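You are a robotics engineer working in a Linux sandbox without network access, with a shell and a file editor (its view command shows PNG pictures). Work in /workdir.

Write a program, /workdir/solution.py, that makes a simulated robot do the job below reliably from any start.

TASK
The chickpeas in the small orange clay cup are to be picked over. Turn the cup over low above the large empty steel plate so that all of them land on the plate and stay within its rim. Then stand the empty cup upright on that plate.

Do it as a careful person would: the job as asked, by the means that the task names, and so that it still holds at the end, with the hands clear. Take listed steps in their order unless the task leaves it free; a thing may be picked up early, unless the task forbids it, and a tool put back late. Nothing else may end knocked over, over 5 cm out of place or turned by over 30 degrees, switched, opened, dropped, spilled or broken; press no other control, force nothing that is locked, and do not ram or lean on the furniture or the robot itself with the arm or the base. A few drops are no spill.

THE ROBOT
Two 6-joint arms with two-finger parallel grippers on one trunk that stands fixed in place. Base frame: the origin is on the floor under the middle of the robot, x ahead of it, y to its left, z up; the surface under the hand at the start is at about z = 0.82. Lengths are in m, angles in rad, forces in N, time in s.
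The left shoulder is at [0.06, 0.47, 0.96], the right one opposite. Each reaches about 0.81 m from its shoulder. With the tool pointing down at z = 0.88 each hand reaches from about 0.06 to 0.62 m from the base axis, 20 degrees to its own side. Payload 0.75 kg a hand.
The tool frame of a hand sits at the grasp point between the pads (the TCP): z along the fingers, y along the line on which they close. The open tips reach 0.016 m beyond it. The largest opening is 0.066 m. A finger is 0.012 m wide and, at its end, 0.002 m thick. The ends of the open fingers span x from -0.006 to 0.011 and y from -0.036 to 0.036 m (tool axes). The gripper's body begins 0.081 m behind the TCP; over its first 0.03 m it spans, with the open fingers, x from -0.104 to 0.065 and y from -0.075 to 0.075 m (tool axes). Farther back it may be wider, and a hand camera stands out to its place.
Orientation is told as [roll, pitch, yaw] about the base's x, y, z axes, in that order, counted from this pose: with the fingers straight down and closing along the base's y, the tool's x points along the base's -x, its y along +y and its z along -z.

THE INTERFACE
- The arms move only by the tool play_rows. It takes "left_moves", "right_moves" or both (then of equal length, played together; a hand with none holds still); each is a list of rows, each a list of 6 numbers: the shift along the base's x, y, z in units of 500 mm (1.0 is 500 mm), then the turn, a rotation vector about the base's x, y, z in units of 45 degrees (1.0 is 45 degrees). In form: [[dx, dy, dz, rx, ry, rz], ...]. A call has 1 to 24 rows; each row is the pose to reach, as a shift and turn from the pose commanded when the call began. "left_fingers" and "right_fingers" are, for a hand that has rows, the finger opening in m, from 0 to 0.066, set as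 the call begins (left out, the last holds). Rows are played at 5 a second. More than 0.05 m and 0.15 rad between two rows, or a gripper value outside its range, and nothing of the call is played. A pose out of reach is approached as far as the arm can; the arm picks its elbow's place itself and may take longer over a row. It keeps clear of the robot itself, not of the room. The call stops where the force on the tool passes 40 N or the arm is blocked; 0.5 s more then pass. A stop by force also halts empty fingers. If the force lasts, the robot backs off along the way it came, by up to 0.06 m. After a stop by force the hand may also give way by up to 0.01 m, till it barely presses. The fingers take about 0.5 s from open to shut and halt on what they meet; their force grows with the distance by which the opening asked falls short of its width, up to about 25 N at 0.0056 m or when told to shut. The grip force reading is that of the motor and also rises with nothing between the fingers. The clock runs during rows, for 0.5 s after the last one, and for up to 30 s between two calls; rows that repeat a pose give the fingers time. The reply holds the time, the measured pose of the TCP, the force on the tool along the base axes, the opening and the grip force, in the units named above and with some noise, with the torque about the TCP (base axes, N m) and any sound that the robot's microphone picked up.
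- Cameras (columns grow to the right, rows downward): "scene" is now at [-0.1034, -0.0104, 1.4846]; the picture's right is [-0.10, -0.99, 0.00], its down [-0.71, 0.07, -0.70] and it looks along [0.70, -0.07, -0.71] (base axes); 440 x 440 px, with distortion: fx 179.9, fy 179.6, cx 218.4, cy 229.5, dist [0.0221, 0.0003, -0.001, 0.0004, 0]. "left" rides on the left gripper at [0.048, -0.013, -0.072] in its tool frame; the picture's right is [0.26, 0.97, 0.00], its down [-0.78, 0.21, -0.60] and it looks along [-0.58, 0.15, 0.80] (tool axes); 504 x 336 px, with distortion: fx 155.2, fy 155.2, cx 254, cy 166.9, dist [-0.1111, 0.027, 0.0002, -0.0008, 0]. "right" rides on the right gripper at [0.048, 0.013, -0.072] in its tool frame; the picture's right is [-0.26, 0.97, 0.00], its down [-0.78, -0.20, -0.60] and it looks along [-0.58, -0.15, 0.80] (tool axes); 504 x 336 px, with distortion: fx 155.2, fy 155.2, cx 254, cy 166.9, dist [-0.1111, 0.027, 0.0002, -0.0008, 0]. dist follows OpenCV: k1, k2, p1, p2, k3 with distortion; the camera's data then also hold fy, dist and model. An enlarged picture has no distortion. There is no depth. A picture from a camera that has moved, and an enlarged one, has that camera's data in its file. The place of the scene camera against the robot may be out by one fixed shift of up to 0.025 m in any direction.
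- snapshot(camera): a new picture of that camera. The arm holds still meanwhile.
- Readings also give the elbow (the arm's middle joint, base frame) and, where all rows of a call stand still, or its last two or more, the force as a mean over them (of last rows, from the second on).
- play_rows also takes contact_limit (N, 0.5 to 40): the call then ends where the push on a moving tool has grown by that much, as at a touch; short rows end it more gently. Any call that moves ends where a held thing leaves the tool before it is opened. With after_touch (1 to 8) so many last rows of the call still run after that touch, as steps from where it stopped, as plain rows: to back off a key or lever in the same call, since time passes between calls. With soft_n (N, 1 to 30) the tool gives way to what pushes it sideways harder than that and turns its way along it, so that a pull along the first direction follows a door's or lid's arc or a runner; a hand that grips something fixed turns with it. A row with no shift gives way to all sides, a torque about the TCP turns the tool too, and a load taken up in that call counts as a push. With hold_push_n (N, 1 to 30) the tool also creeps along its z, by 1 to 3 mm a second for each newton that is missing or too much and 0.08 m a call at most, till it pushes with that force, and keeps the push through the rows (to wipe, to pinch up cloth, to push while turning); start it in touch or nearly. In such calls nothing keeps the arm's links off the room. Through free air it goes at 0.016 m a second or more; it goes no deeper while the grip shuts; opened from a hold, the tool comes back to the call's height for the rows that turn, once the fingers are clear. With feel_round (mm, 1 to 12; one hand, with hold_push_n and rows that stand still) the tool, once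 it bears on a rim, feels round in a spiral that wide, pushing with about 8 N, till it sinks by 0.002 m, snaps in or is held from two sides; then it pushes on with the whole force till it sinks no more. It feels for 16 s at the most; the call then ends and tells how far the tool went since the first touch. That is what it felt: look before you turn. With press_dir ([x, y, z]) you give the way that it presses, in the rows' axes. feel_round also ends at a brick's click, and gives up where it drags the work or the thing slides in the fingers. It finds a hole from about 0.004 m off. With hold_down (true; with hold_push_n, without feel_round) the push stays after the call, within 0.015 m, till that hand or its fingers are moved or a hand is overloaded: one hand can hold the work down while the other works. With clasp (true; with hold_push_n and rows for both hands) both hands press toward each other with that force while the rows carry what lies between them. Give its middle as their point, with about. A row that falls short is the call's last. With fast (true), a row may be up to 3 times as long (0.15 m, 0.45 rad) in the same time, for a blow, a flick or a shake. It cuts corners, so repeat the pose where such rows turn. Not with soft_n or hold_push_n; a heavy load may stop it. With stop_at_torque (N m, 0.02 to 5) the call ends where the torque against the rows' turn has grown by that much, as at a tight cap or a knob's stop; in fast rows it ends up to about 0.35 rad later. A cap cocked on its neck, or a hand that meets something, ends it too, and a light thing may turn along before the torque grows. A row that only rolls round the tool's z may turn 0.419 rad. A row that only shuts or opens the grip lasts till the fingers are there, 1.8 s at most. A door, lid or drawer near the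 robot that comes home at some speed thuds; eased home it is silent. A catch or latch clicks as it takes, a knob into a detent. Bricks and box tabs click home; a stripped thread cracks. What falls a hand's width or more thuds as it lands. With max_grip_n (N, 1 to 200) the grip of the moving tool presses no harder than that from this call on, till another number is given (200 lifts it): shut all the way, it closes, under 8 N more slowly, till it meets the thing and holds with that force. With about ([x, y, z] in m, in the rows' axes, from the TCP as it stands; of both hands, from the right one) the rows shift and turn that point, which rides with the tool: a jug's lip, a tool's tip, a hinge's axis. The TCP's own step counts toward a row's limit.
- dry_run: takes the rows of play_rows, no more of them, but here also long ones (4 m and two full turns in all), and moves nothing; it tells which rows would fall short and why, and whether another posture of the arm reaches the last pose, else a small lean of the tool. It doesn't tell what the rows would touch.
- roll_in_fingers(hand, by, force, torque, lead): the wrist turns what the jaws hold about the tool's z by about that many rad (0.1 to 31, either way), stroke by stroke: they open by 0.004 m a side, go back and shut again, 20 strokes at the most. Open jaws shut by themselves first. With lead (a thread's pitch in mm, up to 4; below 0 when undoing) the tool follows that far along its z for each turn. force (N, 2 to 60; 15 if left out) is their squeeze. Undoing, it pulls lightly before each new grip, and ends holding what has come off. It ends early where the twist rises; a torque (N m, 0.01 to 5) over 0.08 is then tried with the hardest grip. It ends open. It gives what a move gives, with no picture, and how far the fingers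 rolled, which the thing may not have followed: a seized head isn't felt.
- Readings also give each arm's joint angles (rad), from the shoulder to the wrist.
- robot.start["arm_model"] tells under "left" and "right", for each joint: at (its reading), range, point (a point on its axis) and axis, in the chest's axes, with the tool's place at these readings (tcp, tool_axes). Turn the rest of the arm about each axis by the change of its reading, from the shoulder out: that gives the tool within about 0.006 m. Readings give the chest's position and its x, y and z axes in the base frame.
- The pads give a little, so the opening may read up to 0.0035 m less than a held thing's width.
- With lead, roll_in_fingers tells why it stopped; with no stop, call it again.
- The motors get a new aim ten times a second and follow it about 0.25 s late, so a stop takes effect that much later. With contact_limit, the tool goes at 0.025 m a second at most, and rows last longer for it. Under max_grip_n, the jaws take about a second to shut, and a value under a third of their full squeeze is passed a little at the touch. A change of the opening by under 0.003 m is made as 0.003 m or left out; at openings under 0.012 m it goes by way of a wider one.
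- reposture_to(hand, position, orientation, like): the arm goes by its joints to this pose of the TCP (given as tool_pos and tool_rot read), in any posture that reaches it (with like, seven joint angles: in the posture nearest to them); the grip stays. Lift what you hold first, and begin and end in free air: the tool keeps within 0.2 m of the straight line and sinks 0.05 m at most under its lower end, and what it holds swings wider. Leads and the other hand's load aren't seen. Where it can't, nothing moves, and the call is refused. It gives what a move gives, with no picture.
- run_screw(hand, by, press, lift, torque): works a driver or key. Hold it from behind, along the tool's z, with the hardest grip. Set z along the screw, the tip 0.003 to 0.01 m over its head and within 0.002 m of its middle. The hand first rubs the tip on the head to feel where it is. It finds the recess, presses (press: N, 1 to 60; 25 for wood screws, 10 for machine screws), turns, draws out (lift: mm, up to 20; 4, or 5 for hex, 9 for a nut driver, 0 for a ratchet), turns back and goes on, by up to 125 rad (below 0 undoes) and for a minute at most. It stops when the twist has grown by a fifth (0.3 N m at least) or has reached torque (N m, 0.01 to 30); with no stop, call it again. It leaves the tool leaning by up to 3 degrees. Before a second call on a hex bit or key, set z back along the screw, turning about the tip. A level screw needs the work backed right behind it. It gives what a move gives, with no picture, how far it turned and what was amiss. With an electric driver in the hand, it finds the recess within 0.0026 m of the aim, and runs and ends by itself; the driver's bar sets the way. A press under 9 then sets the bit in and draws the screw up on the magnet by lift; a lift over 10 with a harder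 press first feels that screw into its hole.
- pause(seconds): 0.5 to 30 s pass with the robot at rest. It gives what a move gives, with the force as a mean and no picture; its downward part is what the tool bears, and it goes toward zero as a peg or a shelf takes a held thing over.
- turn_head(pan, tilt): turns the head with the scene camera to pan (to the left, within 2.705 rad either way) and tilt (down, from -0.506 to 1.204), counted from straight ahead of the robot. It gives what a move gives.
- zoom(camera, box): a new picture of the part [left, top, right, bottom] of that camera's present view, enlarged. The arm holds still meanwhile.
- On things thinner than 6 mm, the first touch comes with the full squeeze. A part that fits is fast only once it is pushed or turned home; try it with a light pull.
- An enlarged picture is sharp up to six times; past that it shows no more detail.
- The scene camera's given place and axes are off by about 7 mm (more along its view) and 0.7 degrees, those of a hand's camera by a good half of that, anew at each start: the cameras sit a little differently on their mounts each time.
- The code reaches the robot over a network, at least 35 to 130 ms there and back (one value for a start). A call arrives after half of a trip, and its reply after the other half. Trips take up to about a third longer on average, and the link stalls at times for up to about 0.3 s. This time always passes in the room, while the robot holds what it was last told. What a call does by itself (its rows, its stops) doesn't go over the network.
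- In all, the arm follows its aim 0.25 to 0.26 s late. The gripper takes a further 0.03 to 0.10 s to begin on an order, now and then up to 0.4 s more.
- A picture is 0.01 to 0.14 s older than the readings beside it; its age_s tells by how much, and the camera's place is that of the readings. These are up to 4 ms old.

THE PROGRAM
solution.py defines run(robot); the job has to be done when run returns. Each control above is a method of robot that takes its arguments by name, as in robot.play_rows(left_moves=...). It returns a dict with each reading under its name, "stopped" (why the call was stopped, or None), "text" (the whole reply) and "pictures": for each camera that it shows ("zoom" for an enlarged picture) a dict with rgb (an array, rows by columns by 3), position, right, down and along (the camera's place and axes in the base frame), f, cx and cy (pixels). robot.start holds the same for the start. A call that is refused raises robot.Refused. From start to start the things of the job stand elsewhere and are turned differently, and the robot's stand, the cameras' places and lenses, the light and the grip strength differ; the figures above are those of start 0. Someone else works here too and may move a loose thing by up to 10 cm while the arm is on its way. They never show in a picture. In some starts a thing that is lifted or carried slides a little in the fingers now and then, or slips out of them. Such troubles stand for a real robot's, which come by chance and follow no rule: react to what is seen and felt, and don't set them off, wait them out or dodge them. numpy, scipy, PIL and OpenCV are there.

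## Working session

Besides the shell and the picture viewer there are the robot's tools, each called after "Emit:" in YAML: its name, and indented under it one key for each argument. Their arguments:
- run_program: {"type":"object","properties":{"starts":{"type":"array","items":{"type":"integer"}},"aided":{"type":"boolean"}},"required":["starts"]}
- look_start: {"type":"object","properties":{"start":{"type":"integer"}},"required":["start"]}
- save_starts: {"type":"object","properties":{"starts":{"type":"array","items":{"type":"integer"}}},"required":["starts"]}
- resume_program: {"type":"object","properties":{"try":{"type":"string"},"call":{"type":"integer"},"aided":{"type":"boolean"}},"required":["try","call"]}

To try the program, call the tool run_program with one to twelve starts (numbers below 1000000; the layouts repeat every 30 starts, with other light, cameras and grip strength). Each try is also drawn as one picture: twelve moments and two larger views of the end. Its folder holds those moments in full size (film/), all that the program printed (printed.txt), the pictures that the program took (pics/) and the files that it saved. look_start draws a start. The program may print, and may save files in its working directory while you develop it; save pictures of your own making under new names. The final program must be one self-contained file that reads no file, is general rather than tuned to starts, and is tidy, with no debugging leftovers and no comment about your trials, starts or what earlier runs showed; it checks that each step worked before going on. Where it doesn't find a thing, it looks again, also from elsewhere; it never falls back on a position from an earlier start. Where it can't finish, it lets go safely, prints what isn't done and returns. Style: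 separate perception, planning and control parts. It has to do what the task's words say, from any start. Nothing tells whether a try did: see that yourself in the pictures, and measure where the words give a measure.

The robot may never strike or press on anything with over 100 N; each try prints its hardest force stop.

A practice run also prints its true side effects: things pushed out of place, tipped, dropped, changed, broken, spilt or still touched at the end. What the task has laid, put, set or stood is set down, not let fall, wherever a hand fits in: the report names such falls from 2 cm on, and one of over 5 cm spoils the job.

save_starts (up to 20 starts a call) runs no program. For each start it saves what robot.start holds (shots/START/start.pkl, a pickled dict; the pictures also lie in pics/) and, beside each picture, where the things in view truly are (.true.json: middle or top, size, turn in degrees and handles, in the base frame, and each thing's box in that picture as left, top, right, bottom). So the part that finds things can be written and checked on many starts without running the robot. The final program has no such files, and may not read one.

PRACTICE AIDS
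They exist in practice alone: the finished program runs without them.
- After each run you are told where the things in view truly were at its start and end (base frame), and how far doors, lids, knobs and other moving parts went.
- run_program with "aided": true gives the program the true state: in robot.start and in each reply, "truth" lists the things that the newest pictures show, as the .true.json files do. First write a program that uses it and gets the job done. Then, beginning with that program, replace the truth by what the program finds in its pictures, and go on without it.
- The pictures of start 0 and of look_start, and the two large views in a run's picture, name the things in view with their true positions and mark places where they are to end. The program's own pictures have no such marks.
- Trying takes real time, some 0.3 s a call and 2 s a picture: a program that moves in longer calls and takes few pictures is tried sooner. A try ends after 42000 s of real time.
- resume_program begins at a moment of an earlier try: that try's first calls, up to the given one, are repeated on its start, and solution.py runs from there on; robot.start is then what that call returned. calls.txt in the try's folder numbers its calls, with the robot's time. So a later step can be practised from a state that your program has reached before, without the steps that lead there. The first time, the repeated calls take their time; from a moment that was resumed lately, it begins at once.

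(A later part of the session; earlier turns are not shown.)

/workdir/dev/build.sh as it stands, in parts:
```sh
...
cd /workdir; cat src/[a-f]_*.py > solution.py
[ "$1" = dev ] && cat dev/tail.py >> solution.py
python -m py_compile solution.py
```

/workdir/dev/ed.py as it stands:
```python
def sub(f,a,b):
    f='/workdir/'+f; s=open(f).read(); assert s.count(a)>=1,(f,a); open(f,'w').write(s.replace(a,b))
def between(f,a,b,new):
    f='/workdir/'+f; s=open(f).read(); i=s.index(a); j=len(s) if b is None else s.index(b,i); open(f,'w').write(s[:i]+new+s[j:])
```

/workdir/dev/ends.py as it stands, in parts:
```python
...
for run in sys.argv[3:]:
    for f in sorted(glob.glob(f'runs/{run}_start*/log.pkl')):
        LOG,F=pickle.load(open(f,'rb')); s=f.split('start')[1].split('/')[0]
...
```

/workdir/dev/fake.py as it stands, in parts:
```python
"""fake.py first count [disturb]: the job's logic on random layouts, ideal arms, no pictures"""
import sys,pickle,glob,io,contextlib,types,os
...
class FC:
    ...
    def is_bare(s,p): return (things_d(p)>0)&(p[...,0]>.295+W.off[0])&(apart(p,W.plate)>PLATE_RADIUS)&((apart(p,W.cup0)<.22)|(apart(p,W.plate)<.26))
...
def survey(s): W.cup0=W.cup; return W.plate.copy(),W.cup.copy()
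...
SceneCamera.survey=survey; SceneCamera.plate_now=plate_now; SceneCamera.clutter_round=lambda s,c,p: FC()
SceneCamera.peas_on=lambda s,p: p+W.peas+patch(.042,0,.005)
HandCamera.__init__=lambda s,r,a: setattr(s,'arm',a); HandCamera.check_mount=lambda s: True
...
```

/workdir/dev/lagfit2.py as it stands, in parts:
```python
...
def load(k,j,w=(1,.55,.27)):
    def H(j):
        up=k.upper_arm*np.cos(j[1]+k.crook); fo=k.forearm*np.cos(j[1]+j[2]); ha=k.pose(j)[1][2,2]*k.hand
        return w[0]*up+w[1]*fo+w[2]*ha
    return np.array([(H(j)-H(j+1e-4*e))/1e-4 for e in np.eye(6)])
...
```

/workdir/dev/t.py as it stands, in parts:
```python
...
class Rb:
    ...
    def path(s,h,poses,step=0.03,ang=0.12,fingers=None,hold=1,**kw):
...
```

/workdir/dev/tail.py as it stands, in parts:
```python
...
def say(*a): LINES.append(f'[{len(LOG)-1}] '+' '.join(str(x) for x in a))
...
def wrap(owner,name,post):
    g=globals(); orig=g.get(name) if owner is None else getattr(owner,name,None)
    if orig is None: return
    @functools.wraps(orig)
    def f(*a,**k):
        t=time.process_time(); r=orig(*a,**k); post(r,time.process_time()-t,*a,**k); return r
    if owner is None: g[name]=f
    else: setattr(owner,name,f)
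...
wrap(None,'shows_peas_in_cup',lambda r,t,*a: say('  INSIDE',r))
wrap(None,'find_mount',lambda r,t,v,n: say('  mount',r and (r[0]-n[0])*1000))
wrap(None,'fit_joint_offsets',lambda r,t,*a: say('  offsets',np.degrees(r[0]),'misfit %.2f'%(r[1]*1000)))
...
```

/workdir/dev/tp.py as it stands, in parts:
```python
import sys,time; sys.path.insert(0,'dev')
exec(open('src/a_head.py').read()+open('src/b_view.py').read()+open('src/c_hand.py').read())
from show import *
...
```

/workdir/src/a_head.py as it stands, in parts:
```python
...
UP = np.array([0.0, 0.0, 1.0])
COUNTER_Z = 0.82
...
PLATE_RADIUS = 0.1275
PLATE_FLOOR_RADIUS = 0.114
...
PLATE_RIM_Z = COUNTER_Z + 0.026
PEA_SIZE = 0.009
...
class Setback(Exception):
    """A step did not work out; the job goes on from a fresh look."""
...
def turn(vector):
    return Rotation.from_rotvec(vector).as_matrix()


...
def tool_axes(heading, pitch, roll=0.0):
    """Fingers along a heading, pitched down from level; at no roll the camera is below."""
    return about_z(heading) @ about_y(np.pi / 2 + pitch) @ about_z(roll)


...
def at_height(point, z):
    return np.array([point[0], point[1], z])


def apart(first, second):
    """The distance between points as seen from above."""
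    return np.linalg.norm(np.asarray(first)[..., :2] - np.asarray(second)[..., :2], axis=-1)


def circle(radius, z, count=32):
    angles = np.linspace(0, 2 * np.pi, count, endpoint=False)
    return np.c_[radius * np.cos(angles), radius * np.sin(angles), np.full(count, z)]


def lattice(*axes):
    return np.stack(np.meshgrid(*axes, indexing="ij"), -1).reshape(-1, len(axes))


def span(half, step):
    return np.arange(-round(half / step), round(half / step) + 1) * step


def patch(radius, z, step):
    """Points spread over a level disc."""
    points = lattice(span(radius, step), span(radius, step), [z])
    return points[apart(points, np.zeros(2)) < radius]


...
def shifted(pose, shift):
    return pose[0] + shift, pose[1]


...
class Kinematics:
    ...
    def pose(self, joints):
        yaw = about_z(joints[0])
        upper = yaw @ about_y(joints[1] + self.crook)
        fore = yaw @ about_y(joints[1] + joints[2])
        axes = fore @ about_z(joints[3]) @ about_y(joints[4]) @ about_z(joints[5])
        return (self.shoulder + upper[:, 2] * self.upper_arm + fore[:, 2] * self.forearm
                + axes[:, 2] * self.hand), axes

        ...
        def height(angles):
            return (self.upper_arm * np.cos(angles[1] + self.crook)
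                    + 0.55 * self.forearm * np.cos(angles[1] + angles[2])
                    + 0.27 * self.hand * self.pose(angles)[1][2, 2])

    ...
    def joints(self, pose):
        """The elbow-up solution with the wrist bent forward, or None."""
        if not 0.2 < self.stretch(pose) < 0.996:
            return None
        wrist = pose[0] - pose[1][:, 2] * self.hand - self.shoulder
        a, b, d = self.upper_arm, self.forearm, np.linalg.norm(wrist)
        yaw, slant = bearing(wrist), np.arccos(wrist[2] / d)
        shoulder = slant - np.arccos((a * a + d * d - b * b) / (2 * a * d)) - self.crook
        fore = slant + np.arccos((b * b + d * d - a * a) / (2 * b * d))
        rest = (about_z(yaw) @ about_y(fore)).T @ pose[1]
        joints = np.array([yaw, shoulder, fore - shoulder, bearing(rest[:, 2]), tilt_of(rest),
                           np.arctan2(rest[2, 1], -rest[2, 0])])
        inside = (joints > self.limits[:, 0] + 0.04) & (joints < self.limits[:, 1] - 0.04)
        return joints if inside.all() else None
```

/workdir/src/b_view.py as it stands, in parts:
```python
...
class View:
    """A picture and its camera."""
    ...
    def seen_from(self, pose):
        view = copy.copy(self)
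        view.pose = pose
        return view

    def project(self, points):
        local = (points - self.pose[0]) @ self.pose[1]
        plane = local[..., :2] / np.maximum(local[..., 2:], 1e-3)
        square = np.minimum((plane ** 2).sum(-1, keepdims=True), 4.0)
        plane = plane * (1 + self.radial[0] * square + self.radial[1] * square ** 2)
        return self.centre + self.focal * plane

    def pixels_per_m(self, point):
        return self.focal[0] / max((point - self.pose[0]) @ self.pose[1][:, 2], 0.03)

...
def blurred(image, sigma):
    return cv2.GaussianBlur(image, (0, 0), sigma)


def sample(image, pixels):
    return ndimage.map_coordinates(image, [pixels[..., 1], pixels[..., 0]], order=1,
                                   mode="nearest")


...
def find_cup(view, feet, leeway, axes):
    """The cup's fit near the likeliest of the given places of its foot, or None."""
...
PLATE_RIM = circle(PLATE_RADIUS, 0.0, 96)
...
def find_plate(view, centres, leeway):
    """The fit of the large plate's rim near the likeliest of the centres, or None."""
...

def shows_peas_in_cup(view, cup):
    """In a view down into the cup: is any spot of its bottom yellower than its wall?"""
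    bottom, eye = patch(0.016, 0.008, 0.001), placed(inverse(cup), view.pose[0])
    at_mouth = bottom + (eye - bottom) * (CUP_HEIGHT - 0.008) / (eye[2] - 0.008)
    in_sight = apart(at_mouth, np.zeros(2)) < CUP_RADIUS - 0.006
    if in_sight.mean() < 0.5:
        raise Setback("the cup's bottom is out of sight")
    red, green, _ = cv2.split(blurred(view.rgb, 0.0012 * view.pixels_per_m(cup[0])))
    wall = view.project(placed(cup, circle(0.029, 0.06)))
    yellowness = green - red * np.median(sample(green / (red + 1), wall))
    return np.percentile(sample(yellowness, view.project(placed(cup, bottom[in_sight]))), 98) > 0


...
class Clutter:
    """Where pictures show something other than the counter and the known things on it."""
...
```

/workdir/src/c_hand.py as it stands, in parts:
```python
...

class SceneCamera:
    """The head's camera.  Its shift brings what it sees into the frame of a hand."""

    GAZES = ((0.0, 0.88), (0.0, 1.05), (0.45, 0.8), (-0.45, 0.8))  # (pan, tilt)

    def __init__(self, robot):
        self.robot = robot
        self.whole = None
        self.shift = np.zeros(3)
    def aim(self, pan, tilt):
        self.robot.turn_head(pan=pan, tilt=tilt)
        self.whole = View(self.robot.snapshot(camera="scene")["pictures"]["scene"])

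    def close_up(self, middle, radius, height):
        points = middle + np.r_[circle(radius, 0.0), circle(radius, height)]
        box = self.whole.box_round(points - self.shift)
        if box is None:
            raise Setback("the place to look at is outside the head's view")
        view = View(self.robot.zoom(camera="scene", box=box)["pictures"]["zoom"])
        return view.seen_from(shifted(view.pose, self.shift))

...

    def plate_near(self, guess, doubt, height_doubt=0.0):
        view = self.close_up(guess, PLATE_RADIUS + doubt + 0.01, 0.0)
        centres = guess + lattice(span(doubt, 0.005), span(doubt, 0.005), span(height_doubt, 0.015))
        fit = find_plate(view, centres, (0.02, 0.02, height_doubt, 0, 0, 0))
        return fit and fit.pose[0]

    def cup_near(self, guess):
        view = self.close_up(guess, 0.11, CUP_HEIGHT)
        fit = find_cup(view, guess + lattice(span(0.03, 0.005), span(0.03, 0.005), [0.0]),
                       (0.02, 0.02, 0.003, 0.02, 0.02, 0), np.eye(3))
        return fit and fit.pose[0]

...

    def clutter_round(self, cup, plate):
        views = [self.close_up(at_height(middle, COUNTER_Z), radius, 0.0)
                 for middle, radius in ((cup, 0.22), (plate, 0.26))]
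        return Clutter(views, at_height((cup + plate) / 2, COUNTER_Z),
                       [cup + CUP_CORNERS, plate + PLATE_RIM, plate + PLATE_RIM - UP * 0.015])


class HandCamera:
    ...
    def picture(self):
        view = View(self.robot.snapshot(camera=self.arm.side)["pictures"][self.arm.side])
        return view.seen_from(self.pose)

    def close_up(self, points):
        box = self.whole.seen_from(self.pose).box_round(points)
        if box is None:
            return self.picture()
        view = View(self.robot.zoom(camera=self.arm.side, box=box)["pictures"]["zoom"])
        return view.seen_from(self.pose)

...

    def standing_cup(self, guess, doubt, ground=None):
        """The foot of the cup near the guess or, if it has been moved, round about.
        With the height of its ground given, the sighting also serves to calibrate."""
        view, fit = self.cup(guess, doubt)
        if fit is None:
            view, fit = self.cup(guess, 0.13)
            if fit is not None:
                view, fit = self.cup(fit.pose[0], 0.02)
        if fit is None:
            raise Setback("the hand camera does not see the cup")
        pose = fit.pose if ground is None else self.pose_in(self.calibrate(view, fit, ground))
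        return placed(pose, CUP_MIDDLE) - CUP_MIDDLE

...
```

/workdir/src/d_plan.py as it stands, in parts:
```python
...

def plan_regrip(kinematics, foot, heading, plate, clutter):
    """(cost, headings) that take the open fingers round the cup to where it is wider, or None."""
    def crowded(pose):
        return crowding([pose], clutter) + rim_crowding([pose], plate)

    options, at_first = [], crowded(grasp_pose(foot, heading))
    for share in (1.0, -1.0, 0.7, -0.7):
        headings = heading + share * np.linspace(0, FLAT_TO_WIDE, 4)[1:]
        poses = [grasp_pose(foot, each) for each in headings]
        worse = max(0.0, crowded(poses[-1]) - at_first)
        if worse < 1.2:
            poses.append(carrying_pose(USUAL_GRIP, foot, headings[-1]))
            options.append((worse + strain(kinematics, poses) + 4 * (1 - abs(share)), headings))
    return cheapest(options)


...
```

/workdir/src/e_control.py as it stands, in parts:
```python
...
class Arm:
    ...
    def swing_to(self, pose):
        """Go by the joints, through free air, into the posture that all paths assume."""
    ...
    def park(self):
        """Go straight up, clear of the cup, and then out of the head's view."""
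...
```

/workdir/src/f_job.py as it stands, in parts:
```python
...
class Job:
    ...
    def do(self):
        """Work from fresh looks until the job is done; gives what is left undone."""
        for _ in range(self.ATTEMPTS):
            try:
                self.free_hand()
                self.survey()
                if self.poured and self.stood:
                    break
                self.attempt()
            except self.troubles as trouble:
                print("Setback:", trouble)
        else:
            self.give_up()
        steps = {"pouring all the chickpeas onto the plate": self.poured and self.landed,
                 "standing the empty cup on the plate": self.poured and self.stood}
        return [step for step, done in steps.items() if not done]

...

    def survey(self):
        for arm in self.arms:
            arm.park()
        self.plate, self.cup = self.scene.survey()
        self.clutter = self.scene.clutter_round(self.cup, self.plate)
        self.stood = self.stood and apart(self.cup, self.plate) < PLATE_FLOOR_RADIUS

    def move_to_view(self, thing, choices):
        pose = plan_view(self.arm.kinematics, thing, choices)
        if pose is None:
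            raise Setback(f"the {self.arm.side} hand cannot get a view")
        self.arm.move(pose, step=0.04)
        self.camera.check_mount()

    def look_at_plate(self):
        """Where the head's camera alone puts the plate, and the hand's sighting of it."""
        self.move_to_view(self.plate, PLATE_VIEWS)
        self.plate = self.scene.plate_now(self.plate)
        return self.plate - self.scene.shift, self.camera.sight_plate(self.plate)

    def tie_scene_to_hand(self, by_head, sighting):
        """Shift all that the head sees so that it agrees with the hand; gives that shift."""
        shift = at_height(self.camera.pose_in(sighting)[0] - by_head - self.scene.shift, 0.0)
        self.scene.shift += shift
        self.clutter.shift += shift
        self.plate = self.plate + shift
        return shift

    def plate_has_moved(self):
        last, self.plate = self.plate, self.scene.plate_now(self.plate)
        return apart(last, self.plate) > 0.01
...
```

```bash
cd /workdir && cat > /tmp/e.py <<'E'
import sys; sys.path.insert(0,'/workdir/dev')
from ed import *
sub('src/a_head.py','< 0.996:','< 0.975:')
sub('src/b_view.py','def shows_peas_in_cup(','''def find_strays(view, plate, clutter):
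    """Points round the plate where something pale and yellow lies on the bare counter."""
    points = at_height(plate, COUNTER_Z) + patch(0.25, PEA_SIZE / 2, 0.003)
    points = points[apart(points, plate) > PLATE_RADIUS + 0.005]
    red, green, blue = (sample(channel, view.project(points)) for channel in
                        cv2.split(blurred(view.rgb, 0.001 * view.pixels_per_m(plate))))
    usual = np.median(green)
    points = points[(green > 1.5 * usual) & (green > 0.72 * red)
                    & (blue < 0.8 * green * np.median(blue) / usual)]
    return points[clutter.is_bare(points[:, None] + circle(0.018, 0.0, 8)).mean(1) > 0.6]


def shows_peas_in_cup(''')
between('src/c_hand.py','    def survey(self):','    def plate_near','''    def survey(self):
        """The middle of the plate's rim and the cup's foot, which is None if it is not seen."""
        plate = None
        for gaze in self.GAZES:
            self.aim(*gaze)
            view = self.close_up(np.array([0.48, 0.48 * np.sin(gaze[0]), COUNTER_Z]), 0.46, 0.0)
            fit = find_plate(view, at_height_of(PLATE_RIM_Z), (0.02, 0.02, 0.02, 0, 0, 0))
''')
E
git diff --stat 2>/dev/null; cat > /tmp/e.py <<'E'
import sys; sys.path.insert(0,'/workdir/dev')
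from ed import *
sub('src/a_head.py','< 0.996:','< 0.975:')
sub('src/b_view.py','def shows_peas_in_cup(','''def find_strays(view, plate, clutter):
    """Points round the plate where something pale and yellow lies on the bare counter."""
    points = at_height(plate, COUNTER_Z) + patch(0.25, PEA_SIZE / 2, 0.003)
    points = points[apart(points, plate) > PLATE_RADIUS + 0.005]
    red, green, blue = (sample(channel, view.project(points)) for channel in
                        cv2.split(blurred(view.rgb, 0.001 * view.pixels_per_m(plate))))
    usual = np.median(green)
    points = points[(green > 1.5 * usual) & (green > 0.72 * red)
                    & (blue < 0.8 * green * np.median(blue) / usual)]
    return points[clutter.is_bare(points[:, None] + circle(0.018, 0.0, 8)).mean(1) > 0.6]


def shows_peas_in_cup(''')
sub('src/c_hand.py','class SceneCamera:','''WORK_AREA = lattice(np.arange(0.2, 0.76, 0.007), span(0.62, 0.007), [COUNTER_Z])


class SceneCamera:''')
between('src/c_hand.py','    def survey(self):','    def plate_near','''    def survey(self):
        """The middle of the plate's rim, wherever it is, and the cup's foot or else None."""
        best = None
        for gaze in self.GAZES:
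            plate, cup = self.look_over_counter(gaze)
            if cup is not None:
                return plate, cup
            if best is None and plate is not None:
                best = gaze
        plate, cup = self.look_over_counter(best) if best else (None, None)
        if plate is None:
            raise Setback("the large plate is not to be seen")
        return plate, cup

    def look_over_counter(self, gaze):
        """The plate and the cup, or None for either.  The plate's rim sets the camera's height."""
        self.aim(*gaze)
        view = self.close_up(np.array([0.48, 0.48 * np.sin(gaze[0]), COUNTER_Z]), 0.46, 0.0)
        fit = find_plate(view, WORK_AREA + UP * (PLATE_RIM_Z - COUNTER_Z),
                         (0.02, 0.02, 0.02, 0, 0, 0))
        plate = fit and self.plate_near(fit.pose[0], 0.02, height_doubt=0.03)
        if plate is None:
            return None, None
        rise = UP * (PLATE_RIM_Z - plate[2])
        self.shift += rise
        fit = find_cup(view.seen_from(shifted(view.pose, rise)), WORK_AREA,
                       (0.02, 0.02, 0.003, 0.02, 0.02, 0), np.eye(3))
        return plate + rise, fit and self.cup_near(fit.pose[0])

''')
sub('src/c_hand.py','    def clutter_round(','''    def strays_round(self, plate, clutter):
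        return find_strays(self.close_up(at_height(plate, COUNTER_Z), 0.26, 0.0), plate, clutter)

    def clutter_round(''')
sub('src/c_hand.py','    def standing_cup(','''    def cup_anywhere(self):
        """The foot of an upright cup, wherever it stands in the picture, or None."""
        view = self.picture()
        areas = [WORK_AREA[apart(WORK_AREA, middle) < 0.12]
                 for middle in lattice([0.3, 0.45, 0.6], span(0.45, 0.15))]
        fits = [find_cup(view, area, (0.02, 0.02, 0.01, 0.05, 0.05, 0), np.eye(3)) for area in areas]
        fit = max(filter(None, fits), key=lambda fit: fit.support, default=None)
        fit = fit and self.cup(fit.pose[0], 0.02)[1]
        return at_height(fit.pose[0], COUNTER_Z) if fit and fit.support > 0.8 else None

    def standing_cup(''')
sub('src/d_plan.py','def plan_regrip(','''def overview_pose(kinematics):
    return np.array([0.27, 0.13 * kinematics.side, 1.07]), tool_axes(0.0, 1.2)


def plan_regrip(''')
between('src/f_job.py','    def survey(self):','    def move_to_view','''    def survey(self):
        for arm in self.arms:
            arm.park()
        self.plate, cup = self.scene.survey()
        self.cup = self.search_by_hand() if cup is None else cup
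        self.clutter = self.scene.clutter_round(self.cup, self.plate)
        self.stood = self.stood and apart(self.cup, self.plate) < PLATE_FLOOR_RADIUS

    def search_by_hand(self):
        """Look for the cup from above the counter, with each hand in turn."""
        for arm in self.arms:
            arm.swing_to(overview_pose(arm.kinematics))
            cup = self.cameras[arm].cup_anywhere()
            arm.park()
            if cup is not None:
                return cup
        self.stood = False
        raise Setback("no upright cup is to be seen")

''')
sub('src/f_job.py','''                if self.poured and self.stood:
                    break
''','''                if self.poured and self.stood:
                    strays = self.scene.strays_round(self.plate, self.clutter)
                    self.landed = self.landed and len(strays) < 2
                    break
''')
sub('dev/fake.py','SceneCamera.peas_on=','SceneCamera.strays_round=lambda s,p,c: []\nSceneCamera.peas_on=')
sub('dev/tail.py',"wrap(None,'find_mount'","wrap(None,'find_strays',lambda r,t,*a: say('  STRAYS',len(r)))\nwrap(None,'find_mount'")
E
python /tmp/e.py; dev/build.sh; cat > dev/t17.py <<'E'
"""strays in the last survey of logged tries"""
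import sys; sys.path.insert(0,'dev')
from t8 import *
out=[]
for run in sys.argv[1:]:
  for f in sorted(glob.glob(f'runs/{run}_start*/log.pkl')):
    LOG,F=pickle.load(open(f,'rb'))
    z=[i for i,(n,k,r) in enumerate(LOG) if n=='zoom' and k['camera']=='scene']
    v=View(LOG[z[-1]][2]['pictures']['zoom'])
    p=find_plate(v,lattice(np.arange(.25,.6,.007),np.arange(-.1,.4,.007),[PLATE_RIM_Z]),(.02,.02,.0,0,0,0))
    if not p: continue
    pl=p.pose[0]; cl=Clutter([v],at_height(pl,COUNTER_Z),[pl+PLATE_RIM]); st=find_strays(v,pl,cl)
    out.append(f"{f[5:-8].replace('start','')}:{len(st)}")
print(' '.join(out))
v=View(pickle.load(open('runs/032_start34/log.pkl','rb'))[0][162][2]['pictures']['zoom']); pl=find_plate(v,WORK_AREA+UP*.026,(.02,.02,0,0,0,0)).pose[0]
cl=Clutter([v],at_height(pl,COUNTER_Z),[pl+PLATE_RIM]); import itertools
print('spilt sample',len(find_strays(v,pl+[0,-.1,0],cl)))
E
python dev/t17.py 019 020 024 025 028 030 034 035 036 038
```

```text
019_30:0 019_37:0 019_49:0 020_31:0 020_32:0 020_33:0 020_34:0 020_35:0 020_36:0 020_38:0 020_39:0 020_40:0 020_41:0 020_42:0 020_43:0 024_12:0 024_18:0 024_19:0 024_31:0 024_37:0 024_43:0 025_12:0 025_18:0 025_19:0 025_31:0 025_37:0 025_43:0 028_60:0 028_62:0 028_72:0 030_12:0 030_18:0 030_31:0 030_34:0 030_43:0 030_72:0 034_62:0 034_64:0 034_73:0 035_100:0 035_90:0 035_91:0 035_92:0 035_93:0 035_94:0 035_95:0 035_96:0 035_97:0 035_98:0 035_99:0 036_102:0 036_103:0 036_104:0 036_105:2 036_106:0 036_107:0 036_108:0 036_109:0 036_90:0 036_97:0 036_99:0 038_72:0
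spilt sample 0
```

```bash
cd /workdir; ls; wc -l src/*.py solution.py; cat dev/build.sh
```

```text
__pycache__
dev
pics
runs
shots
solution.py
src
start0
summ.py
   193 src/a_head.py
   299 src/b_view.py
   265 src/c_hand.py
   333 src/d_plan.py
   124 src/e_control.py
   374 src/f_job.py
  1588 solution.py
  3176 total
#!/bin/sh
cd /workdir; cat src/[a-f]_*.py > solution.py
[ "$1" = dev ] && cat dev/tail.py >> solution.py
python -m py_compile solution.py
```

```bash
cd /workdir; cat src/a_head.py src/b_view.py
```

```text
"""Turn a cup of chickpeas over above a steel plate, then stand it on that plate.

The parts, in order: geometry, perception, planning, control and the job itself.
Lengths are in m and angles in rad.  A pose is a pair (position, rotation matrix).
"""
import copy
from dataclasses import dataclass

import cv2
import numpy as np
from scipy import ndimage
from scipy.optimize import least_squares
from scipy.spatial.transform import Rotation

UP = np.array([0.0, 0.0, 1.0])
COUNTER_Z = 0.82

CUP_PROFILE = ((0.0, 0.0178), (0.0304, 0.0299), (0.071, 0.0337))  # (height, radius)
CUP_HEIGHT, CUP_RADIUS = CUP_PROFILE[-1]
PLATE_RADIUS = 0.1275
PLATE_FLOOR_RADIUS = 0.114
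PLATE_FLOOR_Z = COUNTER_Z + 0.004
PLATE_RIM_Z = COUNTER_Z + 0.026
PEA_SIZE = 0.009

OPEN = 0.066
TOOL_DOWN = np.diag([-1.0, 1.0, -1.0])  # the tool's axes at roll, pitch, yaw = 0


class Setback(Exception):
    """A step did not work out; the job goes on from a fresh look."""


# ---------------------------------------------------------------------- geometry

def turn(vector):
    return Rotation.from_rotvec(vector).as_matrix()


def turn_between(first, second):
    """The rotation vector, in outer axes, that takes one orientation to another."""
    return Rotation.from_matrix(second @ first.T).as_rotvec()


def about_y(angle):
    c, s = np.cos(angle), np.sin(angle)
    return np.array([[c, 0.0, s], [0.0, 1.0, 0.0], [-s, 0.0, c]])


def about_z(angle):
    c, s = np.cos(angle), np.sin(angle)
    return np.array([[c, -s, 0.0], [s, c, 0.0], [0.0, 0.0, 1.0]])


def tool_axes(heading, pitch, roll=0.0):
    """Fingers along a heading, pitched down from level; at no roll the camera is below."""
    return about_z(heading) @ about_y(np.pi / 2 + pitch) @ about_z(roll)


def level(heading):
    return np.array([np.cos(heading), np.sin(heading), 0.0])


def bearing(vector):
    return np.arctan2(vector[1], vector[0])


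def at_height(point, z):
    return np.array([point[0], point[1], z])


def apart(first, second):
    """The distance between points as seen from above."""
    return np.linalg.norm(np.asarray(first)[..., :2] - np.asarray(second)[..., :2], axis=-1)


def circle(radius, z, count=32):
    angles = np.linspace(0, 2 * np.pi, count, endpoint=False)
    return np.c_[radius * np.cos(angles), radius * np.sin(angles), np.full(count, z)]


def lattice(*axes):
    return np.stack(np.meshgrid(*axes, indexing="ij"), -1).reshape(-1, len(axes))


def span(half, step):
    return np.arange(-round(half / step), round(half / step) + 1) * step


def patch(radius, z, step):
    """Points spread over a level disc."""
    points = lattice(span(radius, step), span(radius, step), [z])
    return points[apart(points, np.zeros(2)) < radius]


def placed(pose, points):
    return pose[0] + points @ pose[1].T


def compose(outer, inner):
    return outer[0] + outer[1] @ inner[0], outer[1] @ inner[1]


def inverse(pose):
    return -pose[1].T @ pose[0], pose[1].T


def shifted(pose, shift):
    return pose[0] + shift, pose[1]


def tilt_of(axes):
    return np.arccos(np.clip(axes[2, 2], -1, 1))


def straight(first, second, step, angle_step):
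    """Poses along the straight way from one pose (left out) to another."""
    shift, rotation = second[0] - first[0], turn_between(first[1], second[1])
    count = max(1, int(np.ceil(max(np.linalg.norm(shift) / step,
                                   np.linalg.norm(rotation) / angle_step))))
    return [(first[0] + shift * k, turn(rotation * k) @ first[1])
            for k in np.arange(1, count + 1) / count]


def through(poses, step, angle_step):
    """Poses along straight ways from the first pose (left out) through the others."""
    return [pose for first, second in zip(poses, poses[1:])
            for pose in straight(first, second, step, angle_step)]


class Kinematics:
    """One arm: yaw, shoulder, elbow and a spherical wrist (roll, bend, roll)."""

    MOVING = [0, 1, 3, 4, 5, 6]

    def __init__(self, start, side):
        model = start["arm_model"][side]
        points, axes = np.array(model["point"]), np.array(model["axis"])
        upper = points[3] - points[1]
        self.shoulder = points[1] + start["chest position"]
        self.side = np.sign(self.shoulder[1])  # 1 on the left
        self.upper_arm = np.linalg.norm(upper)
        self.forearm = np.linalg.norm(points[5] - points[3])
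        self.hand = np.linalg.norm(model["tcp"] - points[5])
        self.crook = np.arctan2(upper @ np.cross(axes[1], UP), upper[2]) - model["at"][1]
        sense = np.sign(axes[0, 2])
        self.sense = np.array([sense, 1, 1, sense, 1, sense])
        self.limits = np.array(model["range"])[self.MOVING]

    def from_reading(self, reading):
        return np.array(reading)[self.MOVING] * self.sense

    def to_reading(self, joints):
        return np.insert(joints * self.sense, 2, 0.0).tolist()

    def pose(self, joints):
        yaw = about_z(joints[0])
        upper = yaw @ about_y(joints[1] + self.crook)
        fore = yaw @ about_y(joints[1] + joints[2])
        axes = fore @ about_z(joints[3]) @ about_y(joints[4]) @ about_z(joints[5])
        return (self.shoulder + upper[:, 2] * self.upper_arm + fore[:, 2] * self.forearm
                + axes[:, 2] * self.hand), axes

    def levers(self, joints):
        """For each joint, the lever that the arm's weight has on it."""
        def height(angles):
            return (self.upper_arm * np.cos(angles[1] + self.crook)
                    + 0.55 * self.forearm * np.cos(angles[1] + angles[2])
                    + 0.27 * self.hand * self.pose(angles)[1][2, 2])

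        return (height(joints) - np.array([height(joints + 1e-4 * e) for e in np.eye(6)])) / 1e-4

    def stretch(self, pose):
        """The wrist's distance from the shoulder as a share of the most it can be."""
        wrist = pose[0] - pose[1][:, 2] * self.hand
        return np.linalg.norm(wrist - self.shoulder) / (self.upper_arm + self.forearm)

    def joints(self, pose):
        """The elbow-up solution with the wrist bent forward, or None."""
        if not 0.2 < self.stretch(pose) < 0.975:
            return None
        wrist = pose[0] - pose[1][:, 2] * self.hand - self.shoulder
        a, b, d = self.upper_arm, self.forearm, np.linalg.norm(wrist)
        yaw, slant = bearing(wrist), np.arccos(wrist[2] / d)
        shoulder = slant - np.arccos((a * a + d * d - b * b) / (2 * a * d)) - self.crook
        fore = slant + np.arccos((b * b + d * d - a * a) / (2 * b * d))
        rest = (about_z(yaw) @ about_y(fore)).T @ pose[1]
        joints = np.array([yaw, shoulder, fore - shoulder, bearing(rest[:, 2]), tilt_of(rest),
                           np.arctan2(rest[2, 1], -rest[2, 0])])
        inside = (joints > self.limits[:, 0] + 0.04) & (joints < self.limits[:, 1] - 0.04)
        return joints if inside.all() else None


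# -------------------------------------------------------------------- perception

class View:
    """A picture and its camera."""

    def __init__(self, picture):
        self.rgb = picture["rgb"].astype(np.float32)
        self.pose = (np.array(picture["position"], float),
                     np.c_[picture["right"], picture["down"], picture["along"]].astype(float))
        self.focal = np.array([picture["f"], picture.get("fy", picture["f"])], float)
        self.centre = np.array([picture["cx"], picture["cy"]], float)
        self.radial = picture["dist"][:2] if picture.get("dist") is not None else (0.0, 0.0)
        self.size = np.array(self.rgb.shape[1::-1])

    def seen_from(self, pose):
        view = copy.copy(self)
        view.pose = pose
        return view

    def project(self, points):
        local = (points - self.pose[0]) @ self.pose[1]
        plane = local[..., :2] / np.maximum(local[..., 2:], 1e-3)
        square = np.minimum((plane ** 2).sum(-1, keepdims=True), 4.0)
        plane = plane * (1 + self.radial[0] * square + self.radial[1] * square ** 2)
        return self.centre + self.focal * plane

    def pixels_per_m(self, point):
        return self.focal[0] / max((point - self.pose[0]) @ self.pose[1][:, 2], 0.03)

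    def holds(self, pixels):
        return ((pixels > 1) & (pixels < self.size - 2)).all(-1)

    def box_round(self, points):
        """The part of the picture that holds the points, or None if they are outside it."""
        pixels = self.project(points)
        low = np.clip(pixels.min(0), 0, self.size).astype(int)
        high = np.clip(pixels.max(0) + 1, 0, self.size).astype(int)
        return [*low.tolist(), *high.tolist()] if (high - low).min() >= 12 else None

    def brightness(self):
        return self.rgb.mean(-1)

    def redness(self):
        """About 0.2 on the clay, lit or shaded, and about 0 on anything grey."""
        rgb = blurred(self.rgb, 0.8)
        return (rgb[..., 0] - rgb[..., 1]) / (rgb.sum(-1) + 60)


def blurred(image, sigma):
    return cv2.GaussianBlur(image, (0, 0), sigma)


def sample(image, pixels):
    return ndimage.map_coordinates(image, [pixels[..., 1], pixels[..., 0]], order=1,
                                   mode="nearest")


def normals_of(tangents):
    normals = np.c_[tangents[:, 1], -tangents[:, 0]]
    return normals / (np.linalg.norm(normals, axis=1, keepdims=True) + 1e-9)


def convex_outline(view, pose, corners, count=72):
    """Points of a convex body, in its own axes, spread evenly along its silhouette,
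    and the silhouette's outward normals in the picture."""
    pixels = view.project(placed(pose, corners))
    hull = cv2.convexHull(pixels.astype(np.float32), returnPoints=False)[:, 0]
    hull = np.r_[hull, hull[0]]
    sides = np.diff(pixels[hull], axis=0)
    run = np.r_[0, np.cumsum(np.linalg.norm(sides, axis=1))]
    where = (np.arange(count) + 0.5) / count * run[-1]
    side = np.clip(np.searchsorted(run, where) - 1, 0, len(sides) - 1)
    share = ((where - run[side]) / (np.diff(run)[side] + 1e-9))[:, None]
    points = corners[hull[side]] * (1 - share) + corners[hull[side + 1]] * share
    return points, normals_of(sides[side])


@dataclass
class Edges:
    """Model points with the edges that were found for them in a picture."""
    points: np.ndarray
    normals: np.ndarray
    pixels: np.ndarray

    def misfit(self, view, pose):
        """How far each point lies from its edge, in m at the point's distance."""
        points = placed(pose, self.points)
        off = ((view.project(points) - self.pixels) * self.normals).sum(1)
        return off / view.pixels_per_m(points.mean(0))

    def only(self, keep):
        return Edges(self.points[keep], self.normals[keep], self.pixels[keep])


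def find_edges(view, image, pose, outline, reach, least):
    """Along each normal of an outline, the steepest fall of the image within reach."""
    points, normals = outline
    pixels = view.project(placed(pose, points))
    reach = max(2.5, reach * view.pixels_per_m(placed(pose, points).mean(0)))
    steps = span(reach + 1.5, 0.5)
    profile = sample(image, pixels[:, None] + steps[:, None] * normals[:, None])
    fall, steps = profile[:, :-6] - profile[:, 6:], steps[3:-3]
    rows = np.arange(len(points))
    best = np.clip((fall * (1 - 0.4 * (steps / reach) ** 2)).argmax(1), 1, len(steps) - 2)
    before, peak, after = (fall[rows, best + k] for k in (-1, 0, 1))
    fine = np.clip((after - before) / (2 * np.maximum(2 * peak - before - after, 1e-9)), -1, 1)
    found = pixels + (steps[best] + 0.5 * fine)[:, None] * normals
    return Edges(points, normals, found).only((peak > least) & view.holds(found))


@dataclass
class Fit:
    pose: tuple
    edges: Edges
    support: float  # the share of the outline that lies on edges


def fit_outline(view, image, outline_at, pose, leeway, reaches, least, grain=0.0004):
    """Shift and turn a model until its outline lies on the edges of an image.
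    The leeway is how far it may be expected to go: along x, y, z and about x, y, z."""
    def moved(change):
        change = change * leeway
        return pose[0] + change[:3], pose[1] @ turn(change[3:])

    leeway, change = np.array(leeway), np.zeros(6)
    grain = max(grain, 0.5 / view.pixels_per_m(pose[0]))
    for reach in reaches:
        outline = outline_at(view, moved(change))
        edges = find_edges(view, image, moved(change), outline, reach, least)
        if len(edges.points) < 8:
            return Fit(moved(change), edges, 0.0)
        scale = max(grain, reach / 5)

        def residuals(trial):
            off = edges.misfit(view, moved(trial)) / scale
            return np.r_[np.sign(off) * np.sqrt(np.log1p(off ** 2)), trial]

        change = least_squares(residuals, change, max_nfev=25).x
    edges = edges.only(np.abs(edges.misfit(view, moved(change))) < 2.5 * grain)
    return Fit(moved(change), edges, len(edges.points) / len(outline[0]))


CUP_CORNERS = np.concatenate([circle(radius, z, 48) for z, radius in CUP_PROFILE])
CUP_MIDDLE = UP * CUP_HEIGHT * 0.55


def cup_outline(view, pose):
    return convex_outline(view, pose, CUP_CORNERS)


def cup_likeness(view, redness, feet, axes):
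    """For each place of the foot: how much redder it is inside the outline than outside."""
    middle = np.median(feet, axis=0)
    spokes = (cup_outline(view, (middle, axes))[0][::2] - CUP_MIDDLE) @ axes.T
    swing = bearing((feet - view.pose[0]).T) - bearing(middle - view.pose[0])
    spokes = np.einsum("nij,kj->nki", turn(np.outer(swing, UP)), spokes)
    centres = (feet + axes @ CUP_MIDDLE)[:, None]
    inner, outer = (view.project(centres + k * spokes) for k in (0.82, 1.2))
    contrast = np.clip(sample(redness, inner) - sample(redness, outer), -0.05, 0.12)
    return (contrast * view.holds(inner)).mean(1)


def find_cup(view, feet, leeway, axes):
    """The cup's fit near the likeliest of the given places of its foot, or None."""
    feet = feet[view.holds(view.project(feet + axes @ CUP_MIDDLE))]
    if not len(feet):
        return None
    redness = view.redness()
    likeness = cup_likeness(view, redness, feet, axes)
    if likeness.max() < 0.04:
        return None
    fit = fit_outline(view, redness, cup_outline, (feet[likeness.argmax()], axes), leeway,
                      (0.008, 0.005, 0.003, 0.0015), least=0.012)
    return fit if fit.support > 0.5 else None


PLATE_RIM = circle(PLATE_RADIUS, 0.0, 96)


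def plate_outline(view, pose):
    return convex_outline(view, pose, PLATE_RIM, 120)


def rim_likeness(view, shade, centres):
    """For each centre: how well the picture shows a brighter disc with the rim's edge."""
    rim = PLATE_RIM[::2]
    inner, outer = (view.project(centres[:, None] + k * rim) for k in (0.965, 1.035))
    contrast = np.clip(sample(shade, inner) - sample(shade, outer), -0.1, 0.25)
    return (contrast * view.holds(outer)).mean(1)


def find_plate(view, centres, leeway):
    """The fit of the large plate's rim near the likeliest of the centres, or None."""
    shade = np.log(blurred(view.brightness(), 0.7) + 20)
    wall = 0.009 * view.pixels_per_m(np.median(centres, axis=0))
    filled = cv2.morphologyEx(shade, cv2.MORPH_CLOSE, disc(wall))  # hides the dark inner wall
    likeness = rim_likeness(view, filled, centres)
    if likeness.max() < 0.06:
        return None
    pose = (centres[likeness.argmax()], np.eye(3))
    for image, reaches in ((filled, (0.008, 0.005)), (shade, (0.003, 0.002))):
        fit = fit_outline(view, image, plate_outline, pose, leeway, reaches, 0.06, grain=0.0006)
        pose = fit.pose
    return fit if fit.support > 0.35 else None


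def find_peas(view, plate):
    """Points on the plate that are covered by something warmer in colour than the steel."""
    points = at_height(plate, PLATE_FLOOR_Z) + patch(PLATE_FLOOR_RADIUS, PEA_SIZE / 2, 0.002)
    rgb = blurred(view.rgb, 0.001 * view.pixels_per_m(plate))
    warmth = sample((rgb[..., 0] - rgb[..., 2]) / (rgb.sum(-1) + 60), view.project(points))
    return points[warmth > np.median(warmth) + 0.06]


def find_strays(view, plate, clutter):
    """Points round the plate where something pale and yellow lies on the bare counter."""
    points = at_height(plate, COUNTER_Z) + patch(0.25, PEA_SIZE / 2, 0.003)
    points = points[apart(points, plate) > PLATE_RADIUS + 0.005]
    red, green, blue = (sample(channel, view.project(points)) for channel in
                        cv2.split(blurred(view.rgb, 0.001 * view.pixels_per_m(plate))))
    usual = np.median(green)
    points = points[(green > 1.5 * usual) & (green > 0.72 * red)
                    & (blue < 0.8 * green * np.median(blue) / usual)]
    return points[clutter.is_bare(points[:, None] + circle(0.018, 0.0, 8)).mean(1) > 0.6]


def shows_peas_in_cup(view, cup):
    """In a view down into the cup: is any spot of its bottom yellower than its wall?"""
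    bottom, eye = patch(0.016, 0.008, 0.001), placed(inverse(cup), view.pose[0])
    at_mouth = bottom + (eye - bottom) * (CUP_HEIGHT - 0.008) / (eye[2] - 0.008)
    in_sight = apart(at_mouth, np.zeros(2)) < CUP_RADIUS - 0.006
    if in_sight.mean() < 0.5:
        raise Setback("the cup's bottom is out of sight")
    red, green, _ = cv2.split(blurred(view.rgb, 0.0012 * view.pixels_per_m(cup[0])))
    wall = view.project(placed(cup, circle(0.029, 0.06)))
    yellowness = green - red * np.median(sample(green / (red + 1), wall))
    return np.percentile(sample(yellowness, view.project(placed(cup, bottom[in_sight]))), 98) > 0


def large_parts(mask, least_area):
    labels, _ = ndimage.label(mask)
    return (labels > 0) & (np.bincount(labels.ravel())[labels] > least_area)


def find_bare_counter(view, mm):
    """The part of a picture that shows the counter's dark speckle; mm is in pixels."""
    shade = np.log(view.brightness() + 15)
    grain = np.abs(blurred(shade, mm) - blurred(shade, 3 * mm))
    grain = blurred(ndimage.median_filter(grain, int(11 * mm) | 1), 2 * mm)
    usual = np.median(grain[(grain > 0.016) & (grain < 0.06)])
    speckled = (grain > 0.55 * usual) & (grain < 2 * usual)
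    shade, redness = blurred(shade, 3 * mm), blurred(view.redness(), 2 * mm)
    bare = (speckled & (shade < np.median(shade[speckled]) + 0.42)
            & (redness < np.percentile(redness[speckled], 25) + 0.055)).astype(np.uint8)
    bare = cv2.morphologyEx(bare, cv2.MORPH_OPEN, disc(7 * mm))
    return large_parts(cv2.morphologyEx(bare, cv2.MORPH_CLOSE, disc(3 * mm)), (60 * mm) ** 2)


class Clutter:
    """Where pictures show something other than the counter and the known things on it."""

    def __init__(self, views, middle, known):
        self.shift = np.zeros(3)
        self.maps = []
        for view in views:
            mm = view.pixels_per_m(middle) / 1000
            bare = find_bare_counter(view, mm)
            before_counter = ~np.logical_or.accumulate(bare[::-1], axis=0)[::-1] & bare.any(0)
            explained = np.zeros(bare.shape, np.uint8)
            for corners in known:
                hull = cv2.convexHull(view.project(corners).astype(np.int32))
                cv2.fillConvexPoly(explained, hull, 1)
            free = bare | before_counter | cv2.dilate(explained, disc(11 * mm))
            free = cv2.morphologyEx(free, cv2.MORPH_CLOSE, disc(8 * mm))
            free = ~large_parts(free == 0, (28 * mm) ** 2)
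            room = ndimage.distance_transform_edt(free) - ndimage.distance_transform_edt(~free)
            self.maps.append((view, bare, room / mm / 1000))

    def clearance(self, points):
        """How far each point appears from the nearest unknown thing."""
        least = np.ones(points.shape[:-1])
        for view, _, room in self.maps:
            pixels = view.project(points - self.shift)
            least = np.where(view.holds(pixels), np.minimum(least, sample(room, pixels)), least)
        return least

    def is_bare(self, points):
        seen = np.zeros(points.shape[:-1], bool)
        for view, bare, _ in self.maps:
            pixels = view.project(points - self.shift)
            seen |= view.holds(pixels) & sample(bare, pixels)
        return seen


def disc(radius):
    size = 2 * int(round(radius)) + 1
    return cv2.getStructuringElement(cv2.MORPH_ELLIPSE, (size, size))
```

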